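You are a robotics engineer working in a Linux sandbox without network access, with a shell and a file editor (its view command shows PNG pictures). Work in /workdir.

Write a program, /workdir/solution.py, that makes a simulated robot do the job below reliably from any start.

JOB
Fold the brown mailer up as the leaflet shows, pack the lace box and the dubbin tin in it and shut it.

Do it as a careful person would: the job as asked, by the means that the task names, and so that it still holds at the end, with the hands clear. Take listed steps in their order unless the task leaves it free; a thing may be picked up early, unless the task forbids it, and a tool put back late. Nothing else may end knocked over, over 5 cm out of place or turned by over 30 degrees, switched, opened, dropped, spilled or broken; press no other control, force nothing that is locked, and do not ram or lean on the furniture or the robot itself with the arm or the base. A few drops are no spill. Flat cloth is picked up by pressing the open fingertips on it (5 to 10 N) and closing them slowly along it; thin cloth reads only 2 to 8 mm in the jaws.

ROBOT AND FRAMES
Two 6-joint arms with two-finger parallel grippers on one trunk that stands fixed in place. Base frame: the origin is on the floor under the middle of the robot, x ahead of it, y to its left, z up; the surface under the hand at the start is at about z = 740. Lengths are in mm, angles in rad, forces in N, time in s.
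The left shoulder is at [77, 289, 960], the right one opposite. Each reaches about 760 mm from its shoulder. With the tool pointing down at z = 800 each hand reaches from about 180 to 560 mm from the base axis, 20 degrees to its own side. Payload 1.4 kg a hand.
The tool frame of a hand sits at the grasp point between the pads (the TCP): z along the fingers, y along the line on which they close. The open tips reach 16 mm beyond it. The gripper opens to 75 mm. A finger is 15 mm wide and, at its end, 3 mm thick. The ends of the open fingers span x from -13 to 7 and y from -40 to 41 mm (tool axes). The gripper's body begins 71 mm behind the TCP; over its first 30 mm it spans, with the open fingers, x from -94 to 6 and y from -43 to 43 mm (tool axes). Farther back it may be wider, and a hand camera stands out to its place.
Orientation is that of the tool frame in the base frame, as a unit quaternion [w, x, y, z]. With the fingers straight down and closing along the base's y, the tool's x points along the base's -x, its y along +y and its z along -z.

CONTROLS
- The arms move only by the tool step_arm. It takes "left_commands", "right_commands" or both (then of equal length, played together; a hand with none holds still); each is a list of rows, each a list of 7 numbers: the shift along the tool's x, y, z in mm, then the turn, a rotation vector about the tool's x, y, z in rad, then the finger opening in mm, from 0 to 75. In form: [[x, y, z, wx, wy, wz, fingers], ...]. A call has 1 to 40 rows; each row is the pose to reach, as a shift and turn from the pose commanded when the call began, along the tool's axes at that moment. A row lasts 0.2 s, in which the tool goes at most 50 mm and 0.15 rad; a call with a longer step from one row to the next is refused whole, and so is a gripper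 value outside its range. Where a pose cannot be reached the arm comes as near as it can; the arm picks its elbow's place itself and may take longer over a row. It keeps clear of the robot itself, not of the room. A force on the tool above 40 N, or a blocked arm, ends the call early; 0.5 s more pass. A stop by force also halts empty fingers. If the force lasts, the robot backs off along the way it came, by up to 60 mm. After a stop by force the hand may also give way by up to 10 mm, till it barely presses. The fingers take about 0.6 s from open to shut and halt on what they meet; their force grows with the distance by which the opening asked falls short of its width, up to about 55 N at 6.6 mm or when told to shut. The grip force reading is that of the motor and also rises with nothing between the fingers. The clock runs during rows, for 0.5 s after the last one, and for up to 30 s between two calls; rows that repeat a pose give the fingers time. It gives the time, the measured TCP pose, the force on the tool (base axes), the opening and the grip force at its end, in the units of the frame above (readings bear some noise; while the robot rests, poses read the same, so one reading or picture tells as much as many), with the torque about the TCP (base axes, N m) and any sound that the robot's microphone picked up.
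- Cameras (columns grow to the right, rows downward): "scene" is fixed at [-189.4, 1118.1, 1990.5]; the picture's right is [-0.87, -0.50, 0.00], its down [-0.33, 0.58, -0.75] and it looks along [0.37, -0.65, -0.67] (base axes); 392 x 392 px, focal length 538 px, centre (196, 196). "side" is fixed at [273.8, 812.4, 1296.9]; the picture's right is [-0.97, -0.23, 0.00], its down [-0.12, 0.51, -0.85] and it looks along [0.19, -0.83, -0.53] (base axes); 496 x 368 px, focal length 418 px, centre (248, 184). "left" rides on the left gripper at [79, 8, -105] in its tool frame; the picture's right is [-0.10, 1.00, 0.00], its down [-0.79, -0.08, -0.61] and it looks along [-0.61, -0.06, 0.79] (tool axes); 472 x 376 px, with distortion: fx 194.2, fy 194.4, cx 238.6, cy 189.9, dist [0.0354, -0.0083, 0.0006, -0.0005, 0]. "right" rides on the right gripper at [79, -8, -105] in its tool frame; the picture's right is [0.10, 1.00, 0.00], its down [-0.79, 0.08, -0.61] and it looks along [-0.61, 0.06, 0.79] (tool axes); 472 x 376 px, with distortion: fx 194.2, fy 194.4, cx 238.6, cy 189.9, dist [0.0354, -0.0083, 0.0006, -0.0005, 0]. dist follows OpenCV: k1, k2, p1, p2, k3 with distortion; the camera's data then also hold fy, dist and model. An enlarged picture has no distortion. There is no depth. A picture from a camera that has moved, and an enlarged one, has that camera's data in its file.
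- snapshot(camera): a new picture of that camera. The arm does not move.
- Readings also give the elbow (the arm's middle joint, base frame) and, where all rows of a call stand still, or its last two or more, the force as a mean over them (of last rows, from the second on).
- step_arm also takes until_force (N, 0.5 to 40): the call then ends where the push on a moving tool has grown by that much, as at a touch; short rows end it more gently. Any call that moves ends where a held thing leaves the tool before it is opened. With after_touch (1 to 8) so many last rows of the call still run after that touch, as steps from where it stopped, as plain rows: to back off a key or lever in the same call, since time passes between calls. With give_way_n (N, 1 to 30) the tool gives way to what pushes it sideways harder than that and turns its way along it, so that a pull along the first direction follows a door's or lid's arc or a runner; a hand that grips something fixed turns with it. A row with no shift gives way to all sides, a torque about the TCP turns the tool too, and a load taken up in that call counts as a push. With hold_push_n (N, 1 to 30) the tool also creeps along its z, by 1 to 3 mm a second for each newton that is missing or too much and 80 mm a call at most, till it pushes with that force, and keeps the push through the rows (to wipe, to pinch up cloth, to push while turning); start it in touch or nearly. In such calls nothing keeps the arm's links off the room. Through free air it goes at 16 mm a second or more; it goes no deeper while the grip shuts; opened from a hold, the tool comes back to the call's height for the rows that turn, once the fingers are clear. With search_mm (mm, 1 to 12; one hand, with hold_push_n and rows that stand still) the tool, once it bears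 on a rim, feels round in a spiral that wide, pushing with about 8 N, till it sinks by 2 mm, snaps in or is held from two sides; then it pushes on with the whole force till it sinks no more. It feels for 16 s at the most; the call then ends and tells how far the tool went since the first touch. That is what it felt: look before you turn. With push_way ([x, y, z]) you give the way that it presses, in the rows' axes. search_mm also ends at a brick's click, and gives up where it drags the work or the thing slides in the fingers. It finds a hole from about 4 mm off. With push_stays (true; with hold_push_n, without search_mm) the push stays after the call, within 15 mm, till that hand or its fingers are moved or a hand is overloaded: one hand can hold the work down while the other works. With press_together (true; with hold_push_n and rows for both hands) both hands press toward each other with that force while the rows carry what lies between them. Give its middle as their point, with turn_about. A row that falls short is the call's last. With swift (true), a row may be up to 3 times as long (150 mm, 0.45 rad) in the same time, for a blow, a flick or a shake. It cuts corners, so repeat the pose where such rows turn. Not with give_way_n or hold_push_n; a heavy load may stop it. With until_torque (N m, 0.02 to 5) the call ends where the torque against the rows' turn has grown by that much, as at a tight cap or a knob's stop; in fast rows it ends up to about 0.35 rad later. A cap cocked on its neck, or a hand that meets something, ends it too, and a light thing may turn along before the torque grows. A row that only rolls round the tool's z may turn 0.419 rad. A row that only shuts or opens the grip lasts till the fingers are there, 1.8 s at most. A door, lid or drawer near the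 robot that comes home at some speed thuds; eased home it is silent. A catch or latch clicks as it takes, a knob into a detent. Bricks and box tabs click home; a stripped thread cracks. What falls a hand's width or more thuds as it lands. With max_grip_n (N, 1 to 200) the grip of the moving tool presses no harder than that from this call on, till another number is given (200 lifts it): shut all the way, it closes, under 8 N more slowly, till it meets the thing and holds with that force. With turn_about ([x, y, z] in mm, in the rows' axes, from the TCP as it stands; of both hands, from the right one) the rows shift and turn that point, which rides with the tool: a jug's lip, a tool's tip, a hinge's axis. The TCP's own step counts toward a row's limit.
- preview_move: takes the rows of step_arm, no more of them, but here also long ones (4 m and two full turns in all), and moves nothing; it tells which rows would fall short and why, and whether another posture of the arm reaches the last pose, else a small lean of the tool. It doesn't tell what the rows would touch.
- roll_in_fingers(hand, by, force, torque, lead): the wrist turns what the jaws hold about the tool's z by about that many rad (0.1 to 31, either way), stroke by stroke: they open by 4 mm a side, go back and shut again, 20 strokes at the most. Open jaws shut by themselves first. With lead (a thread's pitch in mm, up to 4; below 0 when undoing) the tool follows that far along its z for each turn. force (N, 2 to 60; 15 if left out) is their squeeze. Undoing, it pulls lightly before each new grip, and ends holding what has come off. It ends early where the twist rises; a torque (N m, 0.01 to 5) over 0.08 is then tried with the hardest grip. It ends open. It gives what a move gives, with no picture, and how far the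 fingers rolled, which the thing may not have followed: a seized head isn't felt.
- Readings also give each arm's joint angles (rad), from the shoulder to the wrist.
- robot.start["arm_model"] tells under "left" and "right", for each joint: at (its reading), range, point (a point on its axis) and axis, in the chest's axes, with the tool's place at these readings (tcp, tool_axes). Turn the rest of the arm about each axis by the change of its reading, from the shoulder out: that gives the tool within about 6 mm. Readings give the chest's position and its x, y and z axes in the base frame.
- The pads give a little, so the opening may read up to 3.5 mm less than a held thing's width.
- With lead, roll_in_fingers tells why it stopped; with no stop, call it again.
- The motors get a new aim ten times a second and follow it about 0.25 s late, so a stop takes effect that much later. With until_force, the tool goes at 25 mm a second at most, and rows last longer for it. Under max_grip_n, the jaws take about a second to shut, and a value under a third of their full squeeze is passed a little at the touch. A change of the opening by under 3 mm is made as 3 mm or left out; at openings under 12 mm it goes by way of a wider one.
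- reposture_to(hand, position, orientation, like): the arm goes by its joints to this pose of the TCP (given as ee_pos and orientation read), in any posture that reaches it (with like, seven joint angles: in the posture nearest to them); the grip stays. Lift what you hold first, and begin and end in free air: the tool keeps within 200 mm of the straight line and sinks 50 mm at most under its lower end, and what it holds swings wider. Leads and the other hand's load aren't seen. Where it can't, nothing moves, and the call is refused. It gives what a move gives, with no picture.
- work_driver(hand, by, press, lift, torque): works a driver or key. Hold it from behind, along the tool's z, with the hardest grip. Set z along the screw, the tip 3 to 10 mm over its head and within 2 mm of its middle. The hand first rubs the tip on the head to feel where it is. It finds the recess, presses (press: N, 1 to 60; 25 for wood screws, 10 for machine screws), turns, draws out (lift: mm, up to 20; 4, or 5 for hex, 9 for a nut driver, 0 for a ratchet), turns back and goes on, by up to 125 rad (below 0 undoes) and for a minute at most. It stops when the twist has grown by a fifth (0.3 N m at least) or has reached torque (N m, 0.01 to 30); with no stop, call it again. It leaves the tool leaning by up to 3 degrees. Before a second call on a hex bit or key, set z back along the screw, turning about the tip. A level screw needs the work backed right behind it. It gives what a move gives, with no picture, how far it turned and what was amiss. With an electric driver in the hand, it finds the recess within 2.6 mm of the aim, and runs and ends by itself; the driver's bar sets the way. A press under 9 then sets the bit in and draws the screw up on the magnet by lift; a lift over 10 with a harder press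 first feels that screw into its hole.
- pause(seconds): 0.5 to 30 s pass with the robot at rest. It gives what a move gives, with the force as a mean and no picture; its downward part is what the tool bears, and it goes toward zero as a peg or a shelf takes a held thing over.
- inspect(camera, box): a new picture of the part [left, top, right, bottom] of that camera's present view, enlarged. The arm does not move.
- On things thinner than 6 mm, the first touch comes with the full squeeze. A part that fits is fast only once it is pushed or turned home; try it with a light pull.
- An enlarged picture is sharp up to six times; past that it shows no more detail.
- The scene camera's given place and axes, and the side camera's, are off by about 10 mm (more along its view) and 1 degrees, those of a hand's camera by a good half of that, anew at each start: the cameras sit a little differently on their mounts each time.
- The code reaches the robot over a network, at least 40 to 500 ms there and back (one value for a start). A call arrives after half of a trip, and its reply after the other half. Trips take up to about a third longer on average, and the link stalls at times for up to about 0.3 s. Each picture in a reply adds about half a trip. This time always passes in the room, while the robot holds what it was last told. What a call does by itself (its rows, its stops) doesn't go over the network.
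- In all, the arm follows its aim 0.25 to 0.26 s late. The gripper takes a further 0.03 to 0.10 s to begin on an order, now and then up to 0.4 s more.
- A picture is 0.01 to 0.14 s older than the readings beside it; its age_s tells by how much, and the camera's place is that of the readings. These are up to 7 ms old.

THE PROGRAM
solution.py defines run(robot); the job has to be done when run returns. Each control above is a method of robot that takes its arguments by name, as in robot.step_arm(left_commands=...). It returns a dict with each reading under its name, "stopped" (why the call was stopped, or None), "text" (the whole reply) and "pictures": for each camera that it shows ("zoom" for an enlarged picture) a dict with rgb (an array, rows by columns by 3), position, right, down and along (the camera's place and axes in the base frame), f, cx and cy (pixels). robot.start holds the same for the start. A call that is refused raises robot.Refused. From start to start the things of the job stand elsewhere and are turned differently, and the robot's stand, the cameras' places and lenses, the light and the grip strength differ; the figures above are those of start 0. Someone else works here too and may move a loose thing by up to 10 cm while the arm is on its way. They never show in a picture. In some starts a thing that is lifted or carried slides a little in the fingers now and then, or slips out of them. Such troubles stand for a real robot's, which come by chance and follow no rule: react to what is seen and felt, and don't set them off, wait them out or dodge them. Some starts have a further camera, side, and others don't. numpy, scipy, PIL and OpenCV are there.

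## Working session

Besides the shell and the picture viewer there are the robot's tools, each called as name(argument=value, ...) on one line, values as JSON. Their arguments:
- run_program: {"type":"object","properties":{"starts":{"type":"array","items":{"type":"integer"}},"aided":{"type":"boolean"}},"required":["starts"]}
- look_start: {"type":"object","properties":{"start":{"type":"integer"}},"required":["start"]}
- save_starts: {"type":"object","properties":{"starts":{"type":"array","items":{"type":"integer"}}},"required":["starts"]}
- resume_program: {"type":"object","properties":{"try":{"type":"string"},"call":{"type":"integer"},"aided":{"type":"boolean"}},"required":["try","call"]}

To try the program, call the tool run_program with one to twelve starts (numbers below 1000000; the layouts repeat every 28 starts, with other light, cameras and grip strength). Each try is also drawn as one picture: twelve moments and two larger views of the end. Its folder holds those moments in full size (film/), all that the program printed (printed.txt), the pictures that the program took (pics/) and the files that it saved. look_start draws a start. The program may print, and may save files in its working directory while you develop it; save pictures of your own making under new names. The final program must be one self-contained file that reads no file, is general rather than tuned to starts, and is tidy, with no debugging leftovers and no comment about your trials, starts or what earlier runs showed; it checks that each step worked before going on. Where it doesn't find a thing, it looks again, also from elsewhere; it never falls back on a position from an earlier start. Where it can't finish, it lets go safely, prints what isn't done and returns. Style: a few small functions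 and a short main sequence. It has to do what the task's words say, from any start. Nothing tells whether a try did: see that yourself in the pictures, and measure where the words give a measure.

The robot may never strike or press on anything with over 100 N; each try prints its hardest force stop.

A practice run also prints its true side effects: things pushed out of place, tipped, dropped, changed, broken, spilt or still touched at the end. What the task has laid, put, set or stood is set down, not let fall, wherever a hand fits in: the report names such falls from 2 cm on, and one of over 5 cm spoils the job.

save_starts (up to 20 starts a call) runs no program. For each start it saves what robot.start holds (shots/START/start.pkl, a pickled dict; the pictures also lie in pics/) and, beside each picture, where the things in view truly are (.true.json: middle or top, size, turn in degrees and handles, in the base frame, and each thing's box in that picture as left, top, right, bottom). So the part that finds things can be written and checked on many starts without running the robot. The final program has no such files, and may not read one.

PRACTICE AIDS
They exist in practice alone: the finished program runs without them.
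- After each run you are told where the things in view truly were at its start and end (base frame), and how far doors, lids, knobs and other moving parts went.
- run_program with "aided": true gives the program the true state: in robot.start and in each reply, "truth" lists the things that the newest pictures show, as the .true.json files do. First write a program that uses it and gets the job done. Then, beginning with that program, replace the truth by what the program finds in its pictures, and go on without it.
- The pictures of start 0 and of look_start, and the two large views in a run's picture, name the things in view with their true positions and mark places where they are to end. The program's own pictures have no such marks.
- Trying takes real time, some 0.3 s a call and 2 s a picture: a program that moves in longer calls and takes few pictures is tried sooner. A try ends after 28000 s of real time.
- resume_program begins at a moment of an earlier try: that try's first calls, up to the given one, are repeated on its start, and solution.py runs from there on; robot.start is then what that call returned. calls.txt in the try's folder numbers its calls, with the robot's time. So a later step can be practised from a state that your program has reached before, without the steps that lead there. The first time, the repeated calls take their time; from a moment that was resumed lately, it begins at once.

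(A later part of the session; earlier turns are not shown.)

```bash
cd /workdir; cat src/g_fold.py src/dev.py; cat b.sh; cat t.py; cat dry.py
```

```text
# ---------------------------------------------------------------- folding

AXIS = -CARD / 2


def sweep(bench, h, arc, hinge=59, y=0, tilt=(53,), step=12, rest=0):
    """Leads the shut fingertips round a crease; the arc lists radius, angle and the crease's moment in N mm."""
    path = []
    for r, angle, moment in arc:
        p, up = polar((hinge, AXIS), r, angle, np.interp(angle, [0, 30, 100, 140], [0, 4.5, 4.5, 1]), y)
        path.append(bench.spot(h, p, tilt, up * moment / r))
    bench.move({h: path}, step=step, rest=rest)


def overfold(bench, h, first, y):
    """Folds a wall far past upright, so that it springs back to about upright."""
    sweep(bench, h, [(51, angle, 260) for angle in np.linspace(first, 130, 8)], y=y)
    for k in range(16):
        sweep(bench, h, [(52, min(136 + 3.5 * k, 160), 300 + 70 * k)], y=y, step=3)
        x, _, z = bench.where(h)
        print('   over', k, np.degrees(np.arctan2(z - AXIS, x - 59)).round(), bench.push(h), angles(bench))  #dev
        if np.degrees(np.arctan2(z - AXIS, x - 59)) > 152.5 or norm(bench.push(h)) > 32:
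            break
    bench.robot.pause(seconds=8)
    note(bench, 'overfold', h)  #dev
    sweep(bench, h, [(49, angle, 0) for angle in (150, 125, 100, 80, 65)], y=y, step=20)
    bench.move({h: [bench.spot(h, (170, y, 35), (50,)), bench.spot(h, (230, y, 60), (40,)), bench.spot(h, (240, y, 120), (30,))]})


def crease_ends(bench):
    """Lifts the front wall and the tuck off the table."""
    bench.travel({'right': bench.spot('right', (200, -30, 130), (15,))})
    bench.hold('left', (30, -20), (40,), 28, brace=6)
    raise_flap(bench, 'right', 'front', 59, 121.7, -30)
    bench.rise({'left': 80})
    bench.travel({'left': bench.spot('left', (300, -30, 130), (15,))})
    bench.hold('right', (-140, 0), (40,), 28, 70, 6)
    raise_flap(bench, 'left', 'tuck', 236.4, 293.5, 0)
    bench.rise({'right': 80})


def fold_back(bench):
    """The fingertips go under the tuck and raise lid and back wall as one; then they fold the wall alone,
    while the holding hand turns the lid back and out of the way."""
    h, tilt = 'left', (14,)
    bench.hold('right', (28, 0), tilt, 20, 70)
    bench.travel({h: bench.spot(h, (305, 0, 40), (53,))}, {h: 0})
    bench.move({h: bench.spot(h, (300, 0, 3), (53,))}, step=12)
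    sweep(bench, h, [(222, 1, 0), (218, 8, 0), (210, 15, 100), (200, 25, 200), (192, 35, 260)] +
          [(187, angle, 260) for angle in np.linspace(47, 108, 6)], rest=12)
    note(bench, 'pass 1', h)  #dev
    sweep(bench, h, [(190, angle, 0) for angle in (90, 72, 55, 40)], step=25)
    bench.move({h: [bench.spot(h, p, (53,)) for p in ((220, 0, 90), (170, 0, 20), (115, 0, 16))]}, step=20)
    note(bench, 'under', h)  #dev
    overfold(bench, h, 40, 0)
    bench.move({'right': [bench.spot('right', p, tilt) for p in ((28, 0, 3), (35, 0, 50), (160, 0, 110))]})


def fold_front(bench):
    """The left hand comes over the lid and pins the floor; the right folds the front wall."""
    h, tilt = 'right', (0, 20)
    bench.travel({'left': bench.spot('left', (240, -20, 250), (0, 30)), h: bench.spot(h, (220, -25, 110), (45,))})
    bench.move({'left': [bench.spot('left', (10, -20, 250), (0, 30)), bench.spot('left', (10, -10, 60), tilt)]})
    bench.hold('left', (26, -10), tilt, 20, 30)
    note(bench, 'held', 'left')  #dev
    bench.travel({h: bench.spot(h, (140, -25, 45), (53,))}, {h: 0})
    bench.move({h: [bench.spot(h, p, (53,)) for p in ((130, -25, 4), (112, -25, 4))]}, step=12)
    overfold(bench, h, 22, -25)
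    bench.move({'left': [bench.spot('left', p, tilt) for p in ((26, -10, 3), (10, -10, 40), (0, -10, 110))]})


def turn_round(bench, place):
    """Takes the front wall between the left fingers and turns the mailer till its lid is away from the robot."""
    h, tilt = 'left', (0, 15)
    bench.travel({h: bench.spot(h, (-70, -35, 100), tilt), 'right': bench.spot('right', (300, -30, 160), (20,))}, {h: 45})
    bench.move({h: [bench.spot(h, p, tilt) for p in ((-70, -35, 50), (-61, -35, 38))]}, step=15, rest=1)
    bench.move({}, {h: 0}, rest=6, max_grip_n=25)
    note(bench, 'pinched', h)  #dev
    grip, goal = inv(bench.M) @ bench.arms[h].target(), on_table([*place, -90])
    bench.move({h: [pose((0, 0, 1)) @ between(bench.M, goal, t) @ grip for t in np.linspace(.1, 1, 10)]}, turn=.1, rest=2)
    bench.M = goal
    bench.move({}, {h: 45}, rest=2, max_grip_n=200)
    bench.rise({h: 80})


PIN = (10, 15)


def pin_floor(bench, h, y=-8, brace=0):
    """Pins the floor; the hand's body also keeps the lid from coming forward."""
    bench.hold(h, (22, y), PIN, 23, 130, brace)


def unpin_floor(bench, h):
    x, y, _ = bench.where(h)
    bench.move({h: [bench.spot(h, p, PIN) for p in ((x, y, 3), (x, -15, 40), (x, -30, 135), (200, -30, 150))]})


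EAR_WAY = [(175, 114, 25), (126, 111, 14), (138, 82, 11), (138, 60, 11), (130, 42, 16), (118, 30, 21), (102, 24, 23), (84, 24, 20), (68, 28, 18), (57, 36, 18)]
EAR_TILTS = {-1: [(50, 12, 90)] * 6 + [(50, 5, 90), (48, -3, 86), (46, -9, 80), (45, -12, 78)],
             1: [(54, 6, 35)] * 6 + [(54, 10, 45), (52, 13, 62), (50, 16, 82), (50, 17, 95)]}


def fold_ears(bench, h):
    """One fingertip leads each ear round its crease and far past square, so that it springs back to about square.
    It pushes low and rises as it goes, which keeps the ear from rubbing on the side flap."""
    for s, tilts in EAR_TILTS.items():
        way = [bench.spot(h, (x, s * y, z), tilt, (0, s * (x < 60), 0)) for (x, y, z), tilt in zip(EAR_WAY, tilts)]
        bench.travel({h: bench.spot(h, (200, s * 110, 70), tilts[0])}, {h: 0})
        bench.move({h: way[:5]}, step=12)
        note(bench, f'{s} ear half', h)  #dev
        bench.move({h: way[5:]}, step=12, rest=20)
        note(bench, f'{s} ear', h)  #dev
        bench.move({h: [bench.spot(h, (x, s * y, z), tilts[-2]) for x, y, z in ((76, 29, 25), (104, 30, 45), (130, 25, 85), (180, 10, 120))]}, step=15)
        note(bench, f'{s} ear off', h)  #dev


def square_walls(bench, h):
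    """Nudges the front wall and, by a wing of the lid, the back wall until their ears stand on the floor."""
    for way, tilt in (([(170, -90, 110), (72, -88, 48), (72, -59, 46), (72, -88, 48), (170, -90, 110)], (50, 12, 90)),
                      ([(190, 150, 135), (122, 150, 122), (122, 100, 122), (122, 135, 122), (190, 135, 135)], (50, 15, 0))):
        bench.travel({h: bench.spot(h, way[0], tilt)}, {h: 0})
        bench.move({h: [bench.spot(h, p, tilt) for p in way[1:3]]}, step=12)
        note(bench, 'nudge', h)  #dev
        bench.move({h: [bench.spot(h, p, tilt) for p in way[3:]]}, step=12)
        note(bench, 'nudged', h)  #dev


def straddle(bench, h, stages):
    """Leads the inner fingertip through places (x, z, lean, gap, push down) by a side wall, making up for the arm's softness."""
    lag = np.zeros(3)
    for x, z, lean, gap, down in stages:
        goal = np.array([x, -10, z])
        for _ in range(3):
            bench.move({h: bench.spot(h, goal + lag, (lean, 20), (0, 0, -down), -gap / 2)}, {h: gap}, step=8, turn=.08)
            miss = goal - bench.where(h, -bench.reply[h + '_finger_gap'] / 2)
            if norm(miss[::2]) < 2 or norm(bench.push(h)) > 12:
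                break
            lag = np.clip(lag + .7 * miss, -12, 12)
        note(bench, f'jaw {x} {z} lag{lag}', h, -gap / 2)  #dev
        if norm(bench.push(h)) > 20:
            return False
    return True


def roll_side(bench, h):
    """Folds the outer wall up against the ears, rolls the inner wall over them with the open jaws and pinches it upright."""
    tilt = (50, 20)
    bench.travel({h: bench.spot(h, (250, -10, 45), tilt)}, {h: 0})
    bench.move({h: bench.spot(h, (240, -10, 4), tilt)}, step=12)
    sweep(bench, h, [(108, angle, 100) for angle in (3, 12, 25, 40, 55)] + [(98, 68, 100)], 98.3, -10, tilt)
    bench.move({h: bench.spot(h, (126, -10, 88), (44, 20), pad=-20)}, {h: 40}, step=12)
    note(bench, 'side up', h, -20)  #dev
    if straddle(bench, h, ((100, 85, 40, 40, 0), (88, 82, 40, 40, 1), (80, 75, 40, 40, 4), (76, 66, 40, 40, 5), (73, 58, 40, 40, 4),
                           (71, 51, 37, 37, 4), (71, 43, 28, 34, 4), (73, 34, 15, 30, 3), (72, 26, 6, 33, 1), (70, 19, 0, 36, 0))):
        bench.move({h: [bench.spot(h, (95, -10, z), (0, 20)) for z in (19, 22)]}, {h: 0}, step=3, rest=6)
        note(bench, 'pinched', h)  #dev
        bench.move({}, {h: 30}, rest=3)
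    bench.rise({h: 70})


def press_home(bench, h):
    """Presses on the rolled wall's top until both its tabs have clicked into the floor."""
    tilt, clicks = (50, 12), bench.clicks
    bench.move({h: bench.spot(h, (76, 0, 82), tilt)}, {h: 0})
    for n in range(0, 40, 4):
        done = bench.clicks >= clicks + 2
        bench.move({h: bench.spot(h, (76, 0, 61), tilt, (n / 4, 0, -n - 3 * done))}, step=3, rest=1)
        note(bench, f'press {n}', h)  #dev
        if done or -bench.push(h)[2] > 29:
            break
    bench.move({h: [bench.spot(h, p, tilt) for p in ((76, 0, 64), (76, 0, 80), (150, 0, 120))]}, step=12)


def lid_point(lid, along, depth, x=0.):
    """The place that lies so far along the lid from its hinge and so far in front of it; lid is its angle from upright."""
    s, c = np.sin(np.radians(lid)), np.cos(np.radians(lid))
    return np.array([x, 59 - along * s - depth * c, 61.5 + along * c - depth * s])


def wing_point(lid, wing, r=40., along=66., under=5.):
    s, c = np.sin(np.radians(wing)), np.cos(np.radians(wing))
    return lid_point(lid, along, r * s - under * c, 87.3 + r * c + under * s)


def tuck_point(lid, tuck, r, x, under=5.):
    s, c = np.sin(np.radians(tuck)), np.cos(np.radians(tuck))
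    return lid_point(lid, 114.4 + r * c + under * s, r * s - under * c, x)


PROPPED = -12


def crease_wing(bench, h):
    """Folds a wing of the lid past square, while the lid leans on the hand that pins the floor."""
    tilt = (55, 5)
    bench.travel({h: bench.spot(h, (200, 135, 135), tilt)}, {h: 0})
    bench.move({h: [bench.spot(h, p, tilt) for p in ((128, 135, 118), wing_point(-30, 0))]}, step=14)
    for wing in (0, 30, 60, 85, 105):
        bench.move({h: bench.spot(h, wing_point(PROPPED, wing), tilt)}, step=10, rest=8 * (wing > 100))
        note(bench, f'wing {wing}', h)  #dev
    bench.move({h: [bench.spot(h, p, tilt) for p in (wing_point(PROPPED, 70), (150, 30, 150), (200, 20, 170))]}, step=14)
    note(bench, 'wing off', h)  #dev


def crease_tuck(bench, h):
    """Folds the tuck square, while the lid leans on the hand that pins the floor."""
    tilt = (55, 5)
    bench.travel({h: bench.spot(h, (200, 100, 230), tilt)}, {h: 0})
    bench.move({h: [bench.spot(h, p, tilt) for p in ((150, 160, 225), (50, 160, 200), tuck_point(-30, 5, 40, 50))]}, step=16)
    for tuck in (10, 35, 60, 80, 100):
        bench.move({h: bench.spot(h, tuck_point(PROPPED, tuck, 40, 50), tilt)}, step=10, rest=8 * (tuck > 90))
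        note(bench, f'tuck {tuck}', h)  #dev
    bench.move({h: [bench.spot(h, p, tilt) for p in (tuck_point(PROPPED, 55, 45, 50), (90, 50, 240), (200, 0, 220))]}, step=14)
    note(bench, 'tuck off', h)  #dev
import pickle, os, time
np.set_printoptions(precision=1, suppress=True, linewidth=200)
LOG = []
class Spy:
    def __init__(s, robot): s.robot = robot; s.start = robot.start; s.Refused = robot.Refused; s.truth = {}; s.n = 0
    def __getattr__(s, name):
        def f(**kw):
            r = getattr(s.robot, name)(**kw); s.n += 1
            if r.get('truth'): s.fresh = {t['name'].replace('brown mailer ', ''): t for t in r['truth']}; s.truth.update(s.fresh)
            if r.get('stopped') and 'until_force' not in kw: print('STOP', s.n, r['stopped'])
            for l in r['text'].split('\n'):
                if any(k in l for k in ('sound', 'short', 'heard')): print('  #', s.n, l[:230])
            LOG.append(dict(n=s.n, name=name, r={k: v for k, v in r.items() if k not in ('text', 'pictures')}))
            return r
        return f
_play = Rig.play
def play(self, rows, options):
    r = _play(self, rows, options); LOG[-1]['cmd'] = {h: a.command.copy() for h, a in self.arms.items()}; LOG[-1]['gap'] = {h: a.gap for h, a in self.arms.items()}; LOG[-1]['M'] = getattr(self, 'M', None); LOG[-1]['angles'] = dict(self.angles); return r
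Rig.play = play
def tipview(rig, h, w=45):
    return rig.robot.inspect(camera=h, box=[238 - int(w * 1.25), 170 - w, 238 + int(w * 1.25), 170 + w])['pictures']['zoom']
def short(n): return ''.join(w[0] for w in n.split())
def angles(rig):
    T = rig.robot.fresh; m = T.get('brown mailer', {})
    return f"M{m.get('centre')},{m.get('yaw')},t{m.get('tilt')} " + ' '.join(f"{short(n)}={t['now']:.0f}" for n, t in sorted(T.items(), key=lambda v: short(v[0])) if 'now' in t and abs(t['now']) > .5)
def show(rig, tag='', M=None, hands=SIDE):
    I = inv(M) if M is not None else np.eye(4); o = []
    for h in hands:
        T = rig.at(h); C = rig.arms[h].target()
        o.append(f"{h[0]} p{(I@T)[:3,3]} e{I[:3,:3]@(T-C)[:3,3]} F{I[:3,:3]@rig.force(h)} g{rig.reply[h+'_finger_gap']}")
    print(f"{tag} #{rig.robot.n}", ' | '.join(o))
def zoom(rig, cam, P, rad):
    c = FIXED[cam]
    u = pixels(c, apply(inv(camera_pose(c)), P)); w = rad * c['f'] / norm(P - c['position']); H, W = c['rgb'].shape[:2]
    box = [int(np.clip(v, 0, m)) for v, m in zip([u[0] - w * W / H, u[1] - w, u[0] + w * W / H, u[1] + w], (W, H, W, H))]
    return rig.robot.inspect(camera=cam, box=box)['pictures']['zoom']
def peek(rig, M, tag='', cam='side', rad=150, at=(0, 0, 40)):
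    zoom(rig, cam, apply(M, at), rad); print(tag, f'#{rig.robot.n}', angles(rig))
def true_M(robot):
    m = [t for t in robot.start['truth'] if t['name'] == 'brown mailer'][0]
    return on_table([*m['centre'][:2], m['yaw']])
def save(rig, **kw):
    pickle.dump(dict(log=LOG, arms={h: dict(vars(a)) for h, a in rig.arms.items()}, fixed=FIXED, **kw), open('log.pkl', 'wb'))
import signal, hashlib, traceback
def _dog(*a): raise RuntimeError('watchdog')
def key(robot): return hashlib.md5(repr([robot.start['left_ee_pos'], robot.start['right_ee_pos'], robot.start['pictures']['scene']['position']]).encode()).hexdigest()[:8]
FIXED = {}
def run(robot):
    try: signal.signal(signal.SIGVTALRM, _dog); signal.setitimer(signal.ITIMER_VIRTUAL, 900)
    except Exception as e: print('no watchdog', e)
    G = {}; FIXED.update({c: v for c, v in robot.start.get('pictures', {}).items() if c in ('scene', 'side')})
    try: main(Spy(robot), G)
    except Exception: print(traceback.format_exc()[-700:])
    if 'rig' in G: save(G['rig'], M=G.get('M'))
def resume(robot, G, run, n):
    import glob
    d = pickle.load(open(glob.glob(f'/workdir/runs/{run}*')[0] + '/log.pkl', 'rb')); e = [e for e in d['log'] if 'cmd' in e and e['n'] <= n][-1]
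    rig = G['rig'] = Bench.__new__(Bench); rig.robot = robot; rig.reply = e['r']; rig.arms = {}; robot.n = n; LOG.extend(v for v in d['log'] if v['n'] <= n)
    for h in SIDE:
        a = rig.arms[h] = Arm.__new__(Arm); vars(a).update(d['arms'][h]); a.command = e['cmd'][h]; a.gap = e.get('gap', {h: a.gap})[h]
    FIXED.update(d.get('fixed') or pickle.load(open('/workdir/shots/0/start.pkl', 'rb'))['pictures']); M = G['M'] = rig.M = d['M'] if e.get('M') is None else e['M']
    rig.angles = dict(e.get('angles', {})); rig.clicks = 0
    return rig, M
VIEWS = [((110, -40, 130), 0, 0, 0), ((60, 10, 90), 35, 0, 0), ((30, -30, 90), 45, 0, 70), ((60, -20, 110), 10, 25, 100), ((40, -60, 100), 0, 35, 40),
         ((90, 0, 80), 20, -15, 20), ((110, 20, 90), 20, 0, -50), ((20, 0, 70), 25, -5, 40)]
def quick(robot, G):
    rig = G['rig'] = Bench(robot); f = f'/workdir/cache/{key(robot)}.pkl'
    if os.path.exists(f):
        M, e = pickle.load(open(f, 'rb'))
        for h in SIDE: rig.arms[h].errors = e[h]
    else:
        M = true_M(robot); F = on_table([*M[:2, 3], -90]); views = []
        for h in SIDE:
            o = OTHER[h]; rig.move({o: rig.arms[o].swing(rig.at(o), pose([300, SIDE[o] * 400, 930], DOWN))})
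            for v in VIEWS:
                T = F @ hand(h, *v)
                if rig.arms[h].solve(T)[1] < .08: continue
                rig.move({h: rig.arms[h].swing(rig.arms[h].target(), T)}, rest=2, step=40)
                c = rig.look(h); r = fit_outline(c, inv(rig.eye(c)) @ M)
                if r: views.append((c, *r))
        M, res = calibrate(rig, views, M); print(M[:3, 3], heading(M), res)
        pickle.dump((M, {h: a.errors for h, a in rig.arms.items()}), open(f, 'wb'))
    G['M'] = rig.M = M
    rig.move({h: rig.arms[h].swing(rig.arms[h].target(), M @ hand(h, (150, -30, 130), 15)) for h in SIDE}, {h: 0 for h in SIDE})
    return rig, M

_look = Rig.look
def look(self, cam):
    c = _look(self, cam); LOG[-1].update(pic={k: v for k, v in c.items() if k != 'shades'}, eye=self.eye(c), M=self.M, angles=dict(self.angles)); return c
Rig.look = look
def rep(rig, tag, h, pad=0, look=True):
    if look: rig.look(h)
    print(tag, f'#{rig.robot.n}', rig.where(h, pad), 'F', rig.push(h), angles(rig) if look else '')
def seen(rig, hands, doubt=None, near=600):
    t = time.process_time(); s = rig.measure(hands, doubt, near)
    print(f'  seen #{rig.robot.n}', rig.M[:2, 3], f'{heading(rig.M):.1f} s={s:.1f}', {short(k): round(v) for k, v in rig.angles.items()}, f'{time.process_time()-t:.1f}s', '| true', angles(rig))
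L, R = 'left', 'right'
def park(b, hands=SIDE, x=150): b.travel({h: b.spot(h, (x, -30, 130), (15,)) for h in hands})
PEEK = [0]
def note(b, tag, h=None, pad=0):
    if PEEK[0]:
        zoom(b, 'side' if 'side' in FIXED else 'scene', apply(b.M, (0, 10, 60)), PEEK[0])
    elif h: b.look(h)
    print(tag, f'#{b.robot.n}', *((b.where(h, pad), 'F', b.push(h), f"g{b.reply[h + '_finger_gap']:.0f}") if h else ()), angles(b) if hasattr(b.robot, 'fresh') else '')
#!/bin/bash
cd /workdir; cat src/[a-w]_*.py src/dev.py $(for a in "$@"; do echo src/$a.py; done) > solution.py; python3 -m py_compile solution.py
exec(open('/workdir/dry.py').read())
def seen(b,hands,doubt,near): b.angles.update({k:12 for k in doubt})
BOX = dict(back=89, front=90, **{f'{h} {e}':90 for h in SIDE for e in ('front ear','back ear','outer','top','inner')})
for soft,x,y in ((0,385,0),(1,385,0),(0,405,10)):
    b = Dry(on_table([x,y,-90]),soft); b.put(left=((200, -30, 130), (15,)), right=((200, -30, 130), (15,)))
    b.sets = [dict(BOX, lid=-27, tuck=12)]; b.lim=8; b.skip=('ear',)
    pin_floor(b,R,0); press_home(b,L); crease_wing(b,L); unpin_floor(b,R); b.sets[0]['left wing']=55; pin_floor(b,L,0); crease_wing(b,R); b.sets[0]['right wing']=55; crease_tuck(b,R); b.sets[0].update(tuck=55,lid=-18); unpin_floor(b,L)
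    print()
"""Offline run of bench functions against the clearance model (dev only)."""
exec(open('/workdir/kit.py').read())
import inspect
L, R = 'left', 'right'
def note(*a, **k): pass
SOFT0 = SOFTNESS.copy()
class Dry(Bench):
    def __init__(s, M, soft=False):
        global SOFTNESS
        SOFTNESS = SOFT0 * soft; s.soft = soft
        st = pickle.load(open('/workdir/shots/0/start.pkl', 'rb'))
        s.arms = {h: Arm(h, st) for h in SIDE}; s.M = M; s.angles = {}; s.sets = [{}]; s.lim = 12; s.skip = (); s.n = s.clicks = 0; s.reply = dict(st, stopped=None); s.on = True; s.robot = type('R', (), dict(pause=lambda **k: 0))
    def at(s, h): return s.arms[h].target()
    def force(s, h): return np.zeros(3)
    def measure(s, *a, **k): return 1.
    def put(s, **hands):
        for h, (p, t) in hands.items(): s.arms[h].command = s.arms[h].aim(s.spot(h, p, t)); s.arms[h].gap = 0
    def play(s, rows, options):
        s.n += 1; n = len(next(iter(rows.values()))); worst = {}; prev = None; mg = 9
        for k in range(n):
            for h in rows: s.arms[h].command = rows[h][k]
            if not s.on: continue
            T = {h: s.arms[h].target() for h in SIDE}
            if prev is not None and all(abs(T[h] - prev[h]).max() < 1e-6 for h in SIDE): continue
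            prev = T; qs = {h: Q(h, T[h])[0] for h in SIDE}; mg = min([mg] + [Q(h, T[h])[1] for h in rows])
            for i, a in enumerate(s.sets[:1] if s.soft else s.sets):
                for key, v in clearances(qs, {h: s.arms[h].gap for h in SIDE}, None if s.soft else s.M, a).items():
                    if key[0] == 'L': v -= 25
                    elif s.soft or key[0] not in [h[0] for h in rows] or 'finger-table' in key and v > 2: continue
                    if v < worst.get(key, (s.lim,))[0] and not any(w in key for w in s.skip): worst[key] = v, k, i
        f = [x for x in inspect.stack()[1:] if x.function not in ('move', 'travel', 'rise', 'sweep', 'hold')][0]
        if worst or mg < .1: print(f'{f.function}:{f.lineno} n{n} m{mg:.2f}', ' '.join(f'{k}={v[0]:.0f}@{v[1]}s{v[2]}' for k, v in sorted(worst.items(), key=lambda kv: kv[1])[:5]))
A, B = on_table([370, -40, 0]), on_table([400, 0, -90])
```

```bash
cd /workdir; cat kit.py clear.py lg.py hist.py last.py ov.py; for f in x10 x10b x11 x12 x13 x14; do echo "--- $f"; cat src/$f.py; done; ls runs | tail -15
```

```text
import glob, pickle
for f in sorted(glob.glob('/workdir/src/[a-w]_*.py')): exec(compile(open(f).read(), f, 'exec'))
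exec(open('/workdir/clear.py').read())
np.set_printoptions(precision=1, suppress=True, linewidth=200)
def Q(h, T): return solve_joints(SIDE[h], T @ inv(TIP))
def test(tag, M, angles, pic=False, lim=25, **hands):
    qs, gaps, mg = {}, {}, []
    for h in SIDE:
        p, a, gap, *c = hands.get(h, ((300, -50, 150), (10,), 0))
        qs[h], m = Q(h, M @ hand(h, p, *a) @ pose(-np.array(c[0] if c else (0, 0, 0)))); gaps[h] = gap
        if h in hands: mg.append(f'{h[0]}{m:.2f}' + ('' if m > .1 else str(qs[h])))
    d = clearances(qs, gaps, M, angles)
    print(tag, *mg, ' '.join(f'{k}={v:.0f}' for k, v in sorted(d.items(), key=lambda kv: kv[1])[:6] if v < lim))
    if pic: draw(qs, gaps, M, angles)
def worst(M, angles, hands, skip=()):
    qs, gaps, m = {}, {}, 99
    for h in SIDE:
        p, a, gap, *c = hands.get(h, ((300, -50, 150), (10,), 0))
        qs[h], mg = Q(h, M @ hand(h, p, *a) @ pose(-np.array(c[0] if c else (0, 0, 0)))); gaps[h] = gap
        if h in hands: m = min(m, mg * 100)
    d = clearances(qs, gaps, M, angles); d['reach'] = m
    for k in d:
        if 'finger-table' in k: d[k] *= 2
    return min((v, k) for k, v in d.items() if not any(s in k for s in skip))
def search(cases, x0, lo, hi, n=150, skip=(), seed=0, cap=30):
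    """cases(x) -> list of (M, angles, hands)"""
    rng = np.random.default_rng(seed); lo, hi = np.array(lo, float), np.array(hi, float)
    def f(x, bar=-1e9):
        w = (99, '')
        for c in cases(x):
            w = min(w, worst(*c, skip))
            if w[0] <= bar: break
        return w
    x = np.array(x0, float); b = f(x)
    for i in range(n):
        if b[0] >= cap: break
        y = np.clip(x + (hi - lo) * rng.normal(size=len(x)) * rng.choice([.05, .15, .4]) * (rng.random(len(x)) < .6), lo, hi); v = f(y, b[0])
        if v[0] > b[0]: x, b = y, v
    print(np.round(x), f'{b[0]:.0f}', b[1]); return x
"""Offline clearance model (dev only). Exec'd after solution.py's definitions."""
from scipy.spatial import cKDTree
def _box(lo, hi, st=8):
    g = np.stack(np.meshgrid(*[np.linspace(a, b, max(2, int((b - a) / st) + 1)) for a, b in zip(lo, hi)]), -1).reshape(-1, 3)
    return g[((g == lo) | (g == hi)).any(1)]
def _cyl(a, b, r, st=10):
    a, b = np.array(a, float), np.array(b, float); d = (b - a) / norm(b - a); u = np.cross(d, [.3, .5, .81]); u /= norm(u); v = np.cross(d, u)
    th = np.linspace(0, 2 * np.pi, max(6, int(6.3 * r / st)), endpoint=False); ring = np.outer(np.cos(th), u) + np.outer(np.sin(th), v)
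    return np.vstack([a + (b - a) * t + r * ring for t in np.linspace(0, 1, int(norm(b - a) / st) + 2)] + [e + r * .5 * ring for e in (a, b)])
def _finger():
    P = []
    for z in np.r_[0:12:2, 12:86:4]:
        t = np.interp(z, [0, 27, 68, 85], [2.6, 7, 24, 5]); x0 = np.interp(z, [0, 3, 50, 75], [-4, -8, -49, -94])
        for x in np.linspace(x0, 6 if z else 4, max(3, int((6 - x0) / 5))): P += [(x, 0, -z), (x, t, -z)]
    return np.array(P)
FING = _finger()
BODY = np.vstack([_box((-94, -43, -105), (6, 43, -85)), _cyl((-44, 0, -105), (-44, 0, -213), 30), _box((-92, -20, -150), (-70, 20, -108))])
CAM = np.vstack([_cyl((-16, 0, -138), (80, 0, -135), 6), _cyl((76, 0, -118), (104, 0, -152), 17)])
def cloud(s, q, gap):
    L = links(s, q); T = L[-1] @ TIP
    f = FING + [0, gap / 2, 0]
    return dict(finger=apply(T, np.vstack([f, f * [1, -1, 1]])), body=apply(T, BODY), cam=apply(T, CAM + [0, 8 * s, 0]),
        wrist=np.vstack([apply(L[3], _cyl((-70, 0, 74), (35, 0, 74), 32)), apply(L[3], _cyl((0, -45, 0), (0, 45, 0), 33)), _cyl(L[2][:3, 3], L[3][:3, 3], 28, 16)]))
TIPMASK = np.tile(FING[:, 2] > -13, 2)
def panel_dist(name, angles, P):
    Q = apply(inv(folded(name, angles)), P); poly = np.array(PANELS[name][3], float)
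    a, b = poly, np.roll(poly, -1, 0); d = b - a; w = Q[:, None, :2] - a
    t = np.clip((w * d).sum(2) / (d * d).sum(1), 0, 1); e = norm(w - t[..., None] * d, axis=2).min(1)
    cr = d[:, 0] * w[..., 1] - d[:, 1] * w[..., 0]; inside = (cr >= -1e-6).all(1) | (cr <= 1e-6).all(1)
    return np.hypot(np.where(inside, 0, e), Q[:, 2] + 1.5) - 1.5
def clearances(qs, gaps, M, angles):
    C = {h: cloud(SIDE[h], qs[h], gaps[h]) for h in SIDE}; out = {}
    t = {k: cKDTree(v) for k, v in C['right'].items()}
    for a, P in C['left'].items():
        for b in t: out[f'L{a}-R{b}'] = t[b].query(P, distance_upper_bound=60)[0].min()
    for h in SIDE:
        c = dict(C[h]); c['finger'] = c['finger'][~TIPMASK]
        for a, P in c.items():
            out[f'{h[0]}{a}-table'] = P[:, 2].min() - 740 + (5 if a == 'finger' else 0)
            if a != 'finger': out[f'{h[0]}{a}-platform'] = np.hypot(np.maximum(P[:, 0] - 135, 0), np.maximum(P[:, 2] - 905, 0)).min()
            if M is None: continue
            Q = apply(inv(M), P); Q = Q[Q[:, 2] < 260]
            if len(Q):
                for n in PANELS:
                    if abs(folded(n, angles) - np.eye(4)).max() > 1e-3: out[f'{h[0]}{a}-{n}'] = panel_dist(n, angles, Q).min()
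    return out
def draw(qs, gaps, M, angles, file='/workdir/v/d.png'):
    im = np.full((420, 1260, 3), 255, np.uint8); I = inv(M)
    views = [lambda P: np.c_[210 + .7 * P[:, 0], 230 - .7 * P[:, 1]], lambda P: np.c_[630 + .7 * P[:, 0], 360 - .7 * P[:, 2]], lambda P: np.c_[1050 + .7 * P[:, 1], 360 - .7 * P[:, 2]]]
    for v in views:
        for h, col in (('left', (200, 0, 0)), ('right', (0, 0, 200))):
            for P in cloud(SIDE[h], qs[h], gaps[h]).values():
                for u in v(apply(I, P)).astype(int):
                    if 0 <= u[0] < 1260 and 0 <= u[1] < 420: im[u[1], u[0]] = col
        for n in PANELS: cv2.polylines(im, [v(apply(folded(n, angles), np.c_[PANELS[n][3], np.zeros(len(PANELS[n][3]))])).astype(np.int32)], True, (0, 130, 0), 1)
    cv2.imwrite(file, im)
"""python3 lg.py run n0 n1 hand pad : fingertip place/force per call"""
exec(open('/workdir/kit.py').read())
import sys
d = pickle.load(open(glob.glob(f'/workdir/runs/{sys.argv[1]}*')[0] + '/log.pkl', 'rb'))
b = Bench.__new__(Bench); b.arms = {}
for h in SIDE: a = b.arms[h] = Arm.__new__(Arm); vars(a).update(d['arms'][h])
h = {'l': 'left', 'r': 'right'}[sys.argv[4]]; pad = float(sys.argv[5])
for e in d['log']:
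    if int(sys.argv[2]) <= e['n'] <= int(sys.argv[3]) and 'cmd' in e:
        b.reply, b.M = e['r'], e['M']; print(e['n'], b.where(h, pad), b.push(h), e['gap'][h], '| other', b.where(OTHER[h]), b.push(OTHER[h]))
import sys,glob,pickle
d=pickle.load(open(glob.glob(f'/workdir/runs/{sys.argv[1]}*')[0]+'/log.pkl','rb'))
n0,n1=int(sys.argv[2]),int(sys.argv[3]); keys=sys.argv[4].split(',')
short=lambda n:''.join(w[0] for w in n.replace('brown mailer ','').split())
prev=None
for e in d['log']:
    if not n0<=e['n']<=n1 or not e['r'].get('truth'): continue
    T={short(t['name']):t for t in e['r']['truth'] if 'now' in t}
    s=' '.join(f"{k}={T[k]['now']:.1f}" for k in keys if k in T)
    if s!=prev: print(e['n'],e['name'],f"t={e['r'].get('time',0):.0f}",s)
    prev=s
import glob,pickle,cv2,numpy as np
def last(k=-1): return sorted(glob.glob('/workdir/runs/*'))[k]
def log(d=None): return pickle.load(open((d or last())+'/log.pkl','rb'))
def grid(ims,nc,out='/workdir/v/a.png',sc=1):
    ims=[cv2.resize(i,None,fx=sc,fy=sc,interpolation=cv2.INTER_CUBIC if sc>1 else cv2.INTER_AREA) for i in ims]
    H=max(i.shape[0] for i in ims); W=max(i.shape[1] for i in ims); nr=(len(ims)+nc-1)//nc
    o=np.zeros((nr*H,nc*W,3),np.uint8)
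    for k,im in enumerate(ims): o[k//nc*H:k//nc*H+im.shape[0],k%nc*W:k%nc*W+im.shape[1]]=im
    cv2.imwrite(out,o)
if __name__=='__main__':
    import sys
    d=last() if len(sys.argv)<5 else glob.glob(f'/workdir/runs/{sys.argv[4]}*')[0]
    fs=[f for f in sorted(glob.glob(d+'/pics/*.png')) if '/000_' not in f and any(k in f.split('/')[-1] for k in sys.argv[1].split(','))]
    ims=[]
    for f in fs:
        im=cv2.imread(f); im=np.clip(im.astype(float)*1.35,0,255).astype(np.uint8); cv2.putText(im,f.split('/')[-1][:-4],(3,16),0,.55,(0,255,255),1); ims.append(im)
    grid(ims,int(sys.argv[2]),sc=float(sys.argv[3])); print(d,len(ims))
"""overlay of the model on logged pictures: python3 ov.py run n1 n2 ..."""
exec(open('/workdir/kit.py').read())
import sys
from last import grid
def overlay(c, E, M, an, sc=2):
    im = cv2.resize(np.clip(c['rgb'][..., ::-1] * 1.3, 0, 255).astype(np.uint8), None, fx=sc, fy=sc, interpolation=cv2.INTER_CUBIC)
    for n in PANELS:
        P = apply(inv(E) @ M @ folded(n, an), RIMS[n][0] if len(RIMS[n][0]) else CORNERS[n]); P = P[P[:, 2] > 20]
        for u in (pixels(c, P) + .5) * sc: cv2.circle(im, (int(u[0]), int(u[1])), 1, (0, 255, 255), -1)
    return im
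if __name__ == '__main__':
    d = pickle.load(open(glob.glob(f'/workdir/runs/{sys.argv[1]}*')[0] + '/log.pkl', 'rb')); ims = []
    for n in map(int, sys.argv[2:]):
        e = [e for e in d['log'] if e['n'] == n][0]; nx = [v for v in d['log'] if v['n'] > n and 'cmd' in v][0]
        ims.append(overlay(e['pic'], e['eye'], nx['M'], nx['angles']))
    grid(ims, 2, sc=.85)
--- x10
def sweep(b, h, points, y=0, tilt=(53,), hinge=(59, -1.5), moment=260, rest=0):
    path = []
    for r, d, *m in points:
        p, n = polar(hinge, r, d, 4.5 if d > 15 else 0, y); path.append(b.spot(h, p, tilt, n * (m[0] if m else moment) / r))
    b.move({h: path}, step=8, rest=rest)
def main(robot, G):
    b, M = resume(robot, G, '031', 52); pk = lambda: peek(b, b.M, rad=200, at=(0, 30, 60))
    a = (50,)
    b.move({R: [b.spot(R, (140, -25, 30), a, pad=37.5)]}); b.move({R: b.spot(R, (140, -25, 25), a)}, {R: 0})
    b.move({R: [b.spot(R, p, a) for p in ((130, -25, 5), (112, -25, 5))]}, step=8); rep(b, 'in', R)
    sweep(b, R, [(48, d) for d in (25, 40, 55)], -25, a); rep(b, '55', R)
    sweep(b, R, [(48, d) for d in (70, 85, 100, 115, 130, 145)], -25, a); rep(b, '145', R)
    sweep(b, R, [(48, 155, 700)], -25, a, rest=10); rep(b, '155', R); rep(b, ' L', L, 0, False); pk()
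    sweep(b, R, [(48, d, 0) for d in (145, 125, 105, 85, 65)], -25, a)
    b.move({R: b.spot(R, (150, -25, 90), (30,))}); b.rise({L: 90}); seen(b, (L, R), {'front': 40}); pk()
    b.travel({L: b.spot(L, (300, -30, 130), (15,)), R: b.spot(R, (100, 0, 130), (30,))})
    b.hold(R, (-140, 0), (35,), 28, 110, 6); rep(b, 'hold', R, 0, False)
    raise_flap(b, L, 236.4, 293.5, 0, 60, lambda t: 0)
    b.move({R: b.spot(R, (-100, 0, 120), (25,))}); seen(b, (L, R), {'front': 5, 'tuck': 15})
    b.hold(R, (32, 0), (5, 20), height=100); rep(b, 'hold', R); pk()
    h, a = L, (53,)
    b.travel({h: b.spot(h, (305, 0, 40), a)}, {h: 0})
    b.move({h: [b.spot(h, (300, 0, 3), a), b.spot(h, (282, 0, 3), a)]}, step=8)
    sweep(b, h, ((222, 3), (218, 8), (210, 15), (200, 25), (190, 35), (186, 45), (184, 58), (182, 70)), rest=3); rep(b, '70', L); pk()
    b.move({h: [b.spot(h, p, a) for p in ((180, 0, 145), (230, 0, 95), (220, 0, 30), (170, 0, 8), (143, 0, 6))]}, step=20); rep(b, 'low', L); pk()
    sweep(b, h, [(50, 38), (50, 50), (50, 62)]); rep(b, '62', L)
    sweep(b, h, [(50, d) for d in (75, 90, 105, 120)]); rep(b, '120', L); pk()
    sweep(b, h, [(50, d, 500) for d in (133, 145)]); rep(b, '145', L); pk()
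    sweep(b, h, [(50, 155, 900)], rest=10); rep(b, '155', L); rep(b, ' R', R, 0, False); pk()
    sweep(b, h, [(50, d, 0) for d in (145, 125, 105, 85, 65)]); b.move({h: b.spot(h, (170, 0, 40), a)}, rest=2)
    b.rise({R: 110}); rep(b, 'off', L); pk()
--- x10b
def main(robot, G):
    b, M = resume(robot, G, '034', 96); pk = lambda: peek(b, b.M, rad=200, at=(0, 100, 60))
    h, a = L, (53,)
    for p in ((180, 0, 145), (230, 0, 95), (220, 0, 30), (195, 0, 19), (170, 0, 8), (156, 0, 7), (143, 0, 6)):
        b.move({h: [b.spot(h, p, a)]}, step=20); rep(b, str(p), L); rep(b, ' R', R, 0, False); pk()
        if b.reply['stopped']: print(b.reply['text'])
--- x11
def sweep(b, h, points, y=0, tilt=(53,), hinge=(59, -1.5), moment=260, rest=0, step=8):
    path = []
    for r, d, *m in points:
        p, n = polar(hinge, r, d, 4.5 if d > 15 else 0, y); path.append(b.spot(h, p, tilt, n * (m[0] if m else moment) / r))
    b.move({h: path}, step=step, rest=rest)
def main(robot, G):
    b, M = resume(robot, G, '031', 90); b.angles = {'front': 18, 'tuck': 25}; pk = lambda: peek(b, b.M, rad=200, at=(0, 30, 60))
    h, a = L, (53,)
    sweep(b, h, ((222, 3), (218, 8), (210, 15), (200, 25), (192, 35), (188, 45), (187, 58), (186, 70), (186, 82), (185, 95)), step=14); rep(b, '95', L)
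    sweep(b, h, ((185, 108), (184, 122)), rest=8, step=14); rep(b, '122', L); pk()
    sweep(b, h, [(188, d, 0) for d in (105, 88, 70, 55)], step=25)
    b.move({h: [b.spot(h, p, a) for p in ((190, 0, 110), (150, 0, 30), (115, 0, 22))]}, step=20); rep(b, 'low', L); pk()
    sweep(b, h, [(50, d, 0) for d in (45, 55)] + [(50, d) for d in (65, 78, 90, 105, 120)]); rep(b, '120', L)
    sweep(b, h, [(50, 133, 300), (50, 146, 450)], rest=2); rep(b, '146', L); pk()
    b.move({R: [b.spot(R, (35, 0, 3), (55,)), b.spot(R, (50, 0, 25), (55,)), b.spot(R, (75, 0, 70), (55,))]}, step=10); rep(b, 'up', R)
    path = []
    for d in (140, 125, 110, 98):
        p, n = polar((0, 21), 100, d); path.append(b.spot(R, (-p[0] + 4, 0, p[2]), (55,), (n[0] * 3, 0, -n[2] * 3)))
    b.move({R: path}, step=15, rest=8); rep(b, f'lid {d}', R); pk()
    b.move({R: b.spot(R, (170, 0, 120), (45,))})
    sweep(b, h, [(50, d, 0) for d in (140, 120, 100, 80, 60)]); b.move({h: b.spot(h, (170, 0, 40), a)}, step=20); rep(b, 'off', L); pk()
    b.move({h: b.spot(h, (230, -30, 150), (25,))}); seen(b, (L, R), {'back': 40, 'lid': 15, 'front': 5, 'tuck': 8})
--- x12
def main(robot, G):
    b, M = resume(robot, G, '050', 265); h = R
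    for n in (6, 12, 18, 24):
        b.move({h: b.spot(h, (95, -10, 19), (0, 20), (0, 0, -n))}, step=2, rest=2)
        note(b, f'down {n}', h)
    print(b.reply['text'][:1500])
    b.move({h: b.spot(h, (95, -10, 19), (0, 20))}, step=3)
    b.move({}, {h: 30}, rest=3, max_grip_n=200)
    note(b, 'opened', h)
    b.rise({h: 70}); t = (50, 12)
    b.move({h: b.spot(h, (76, 0, 80), t)}, {h: 0})
    for n in (0, 5, 10, 15, 20, 25):
        b.move({h: b.spot(h, (76, 0, 61), t, (n * .25, 0, -n))}, step=3, rest=2)
        note(b, f'press {n}', h)
    b.move({h: b.spot(h, (76, 0, 90), t)}, step=8); note(b, 'off', h)
--- x13
def main(robot, G):
    b, M = resume(robot, G, '039', 186); PEEK[0] = 0
    roll_side(b, R); note(b, 'done', R)
--- x14
def main(robot, G):
    b, M = resume(robot, G, '043', 110); h = R
    sweep(b, h, [(49, angle, 260) for angle in np.linspace(22, 116, 7)], y=-25)
    for a, m in ((124, 260), (130, 260), (136, 300), (141, 400), (146, 500), (150, 570), (154, 640), (158, 720)):
        sweep(b, h, [(49, a, m)], y=-25, step=3)
        note(b, f'{a}', h); print('     L', b.where(L), b.push(L), b.reply['left_wrist_torque'])
        if a in (136, 146): zoom(b, 'scene', apply(b.M, (0, 0, 60)), 200); zoom(b, 'side', apply(b.M, (0, 0, 60)), 200)
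        if b.reply['stopped']: print(b.reply['text'][:900]); break
037_start0
038_start0
039_start0
040_start0
041_start0
042_start0
043_start0
044_start0
045_start0
046_start0
047_start0
048_start0
049_start0
050_start0
051_start0
```

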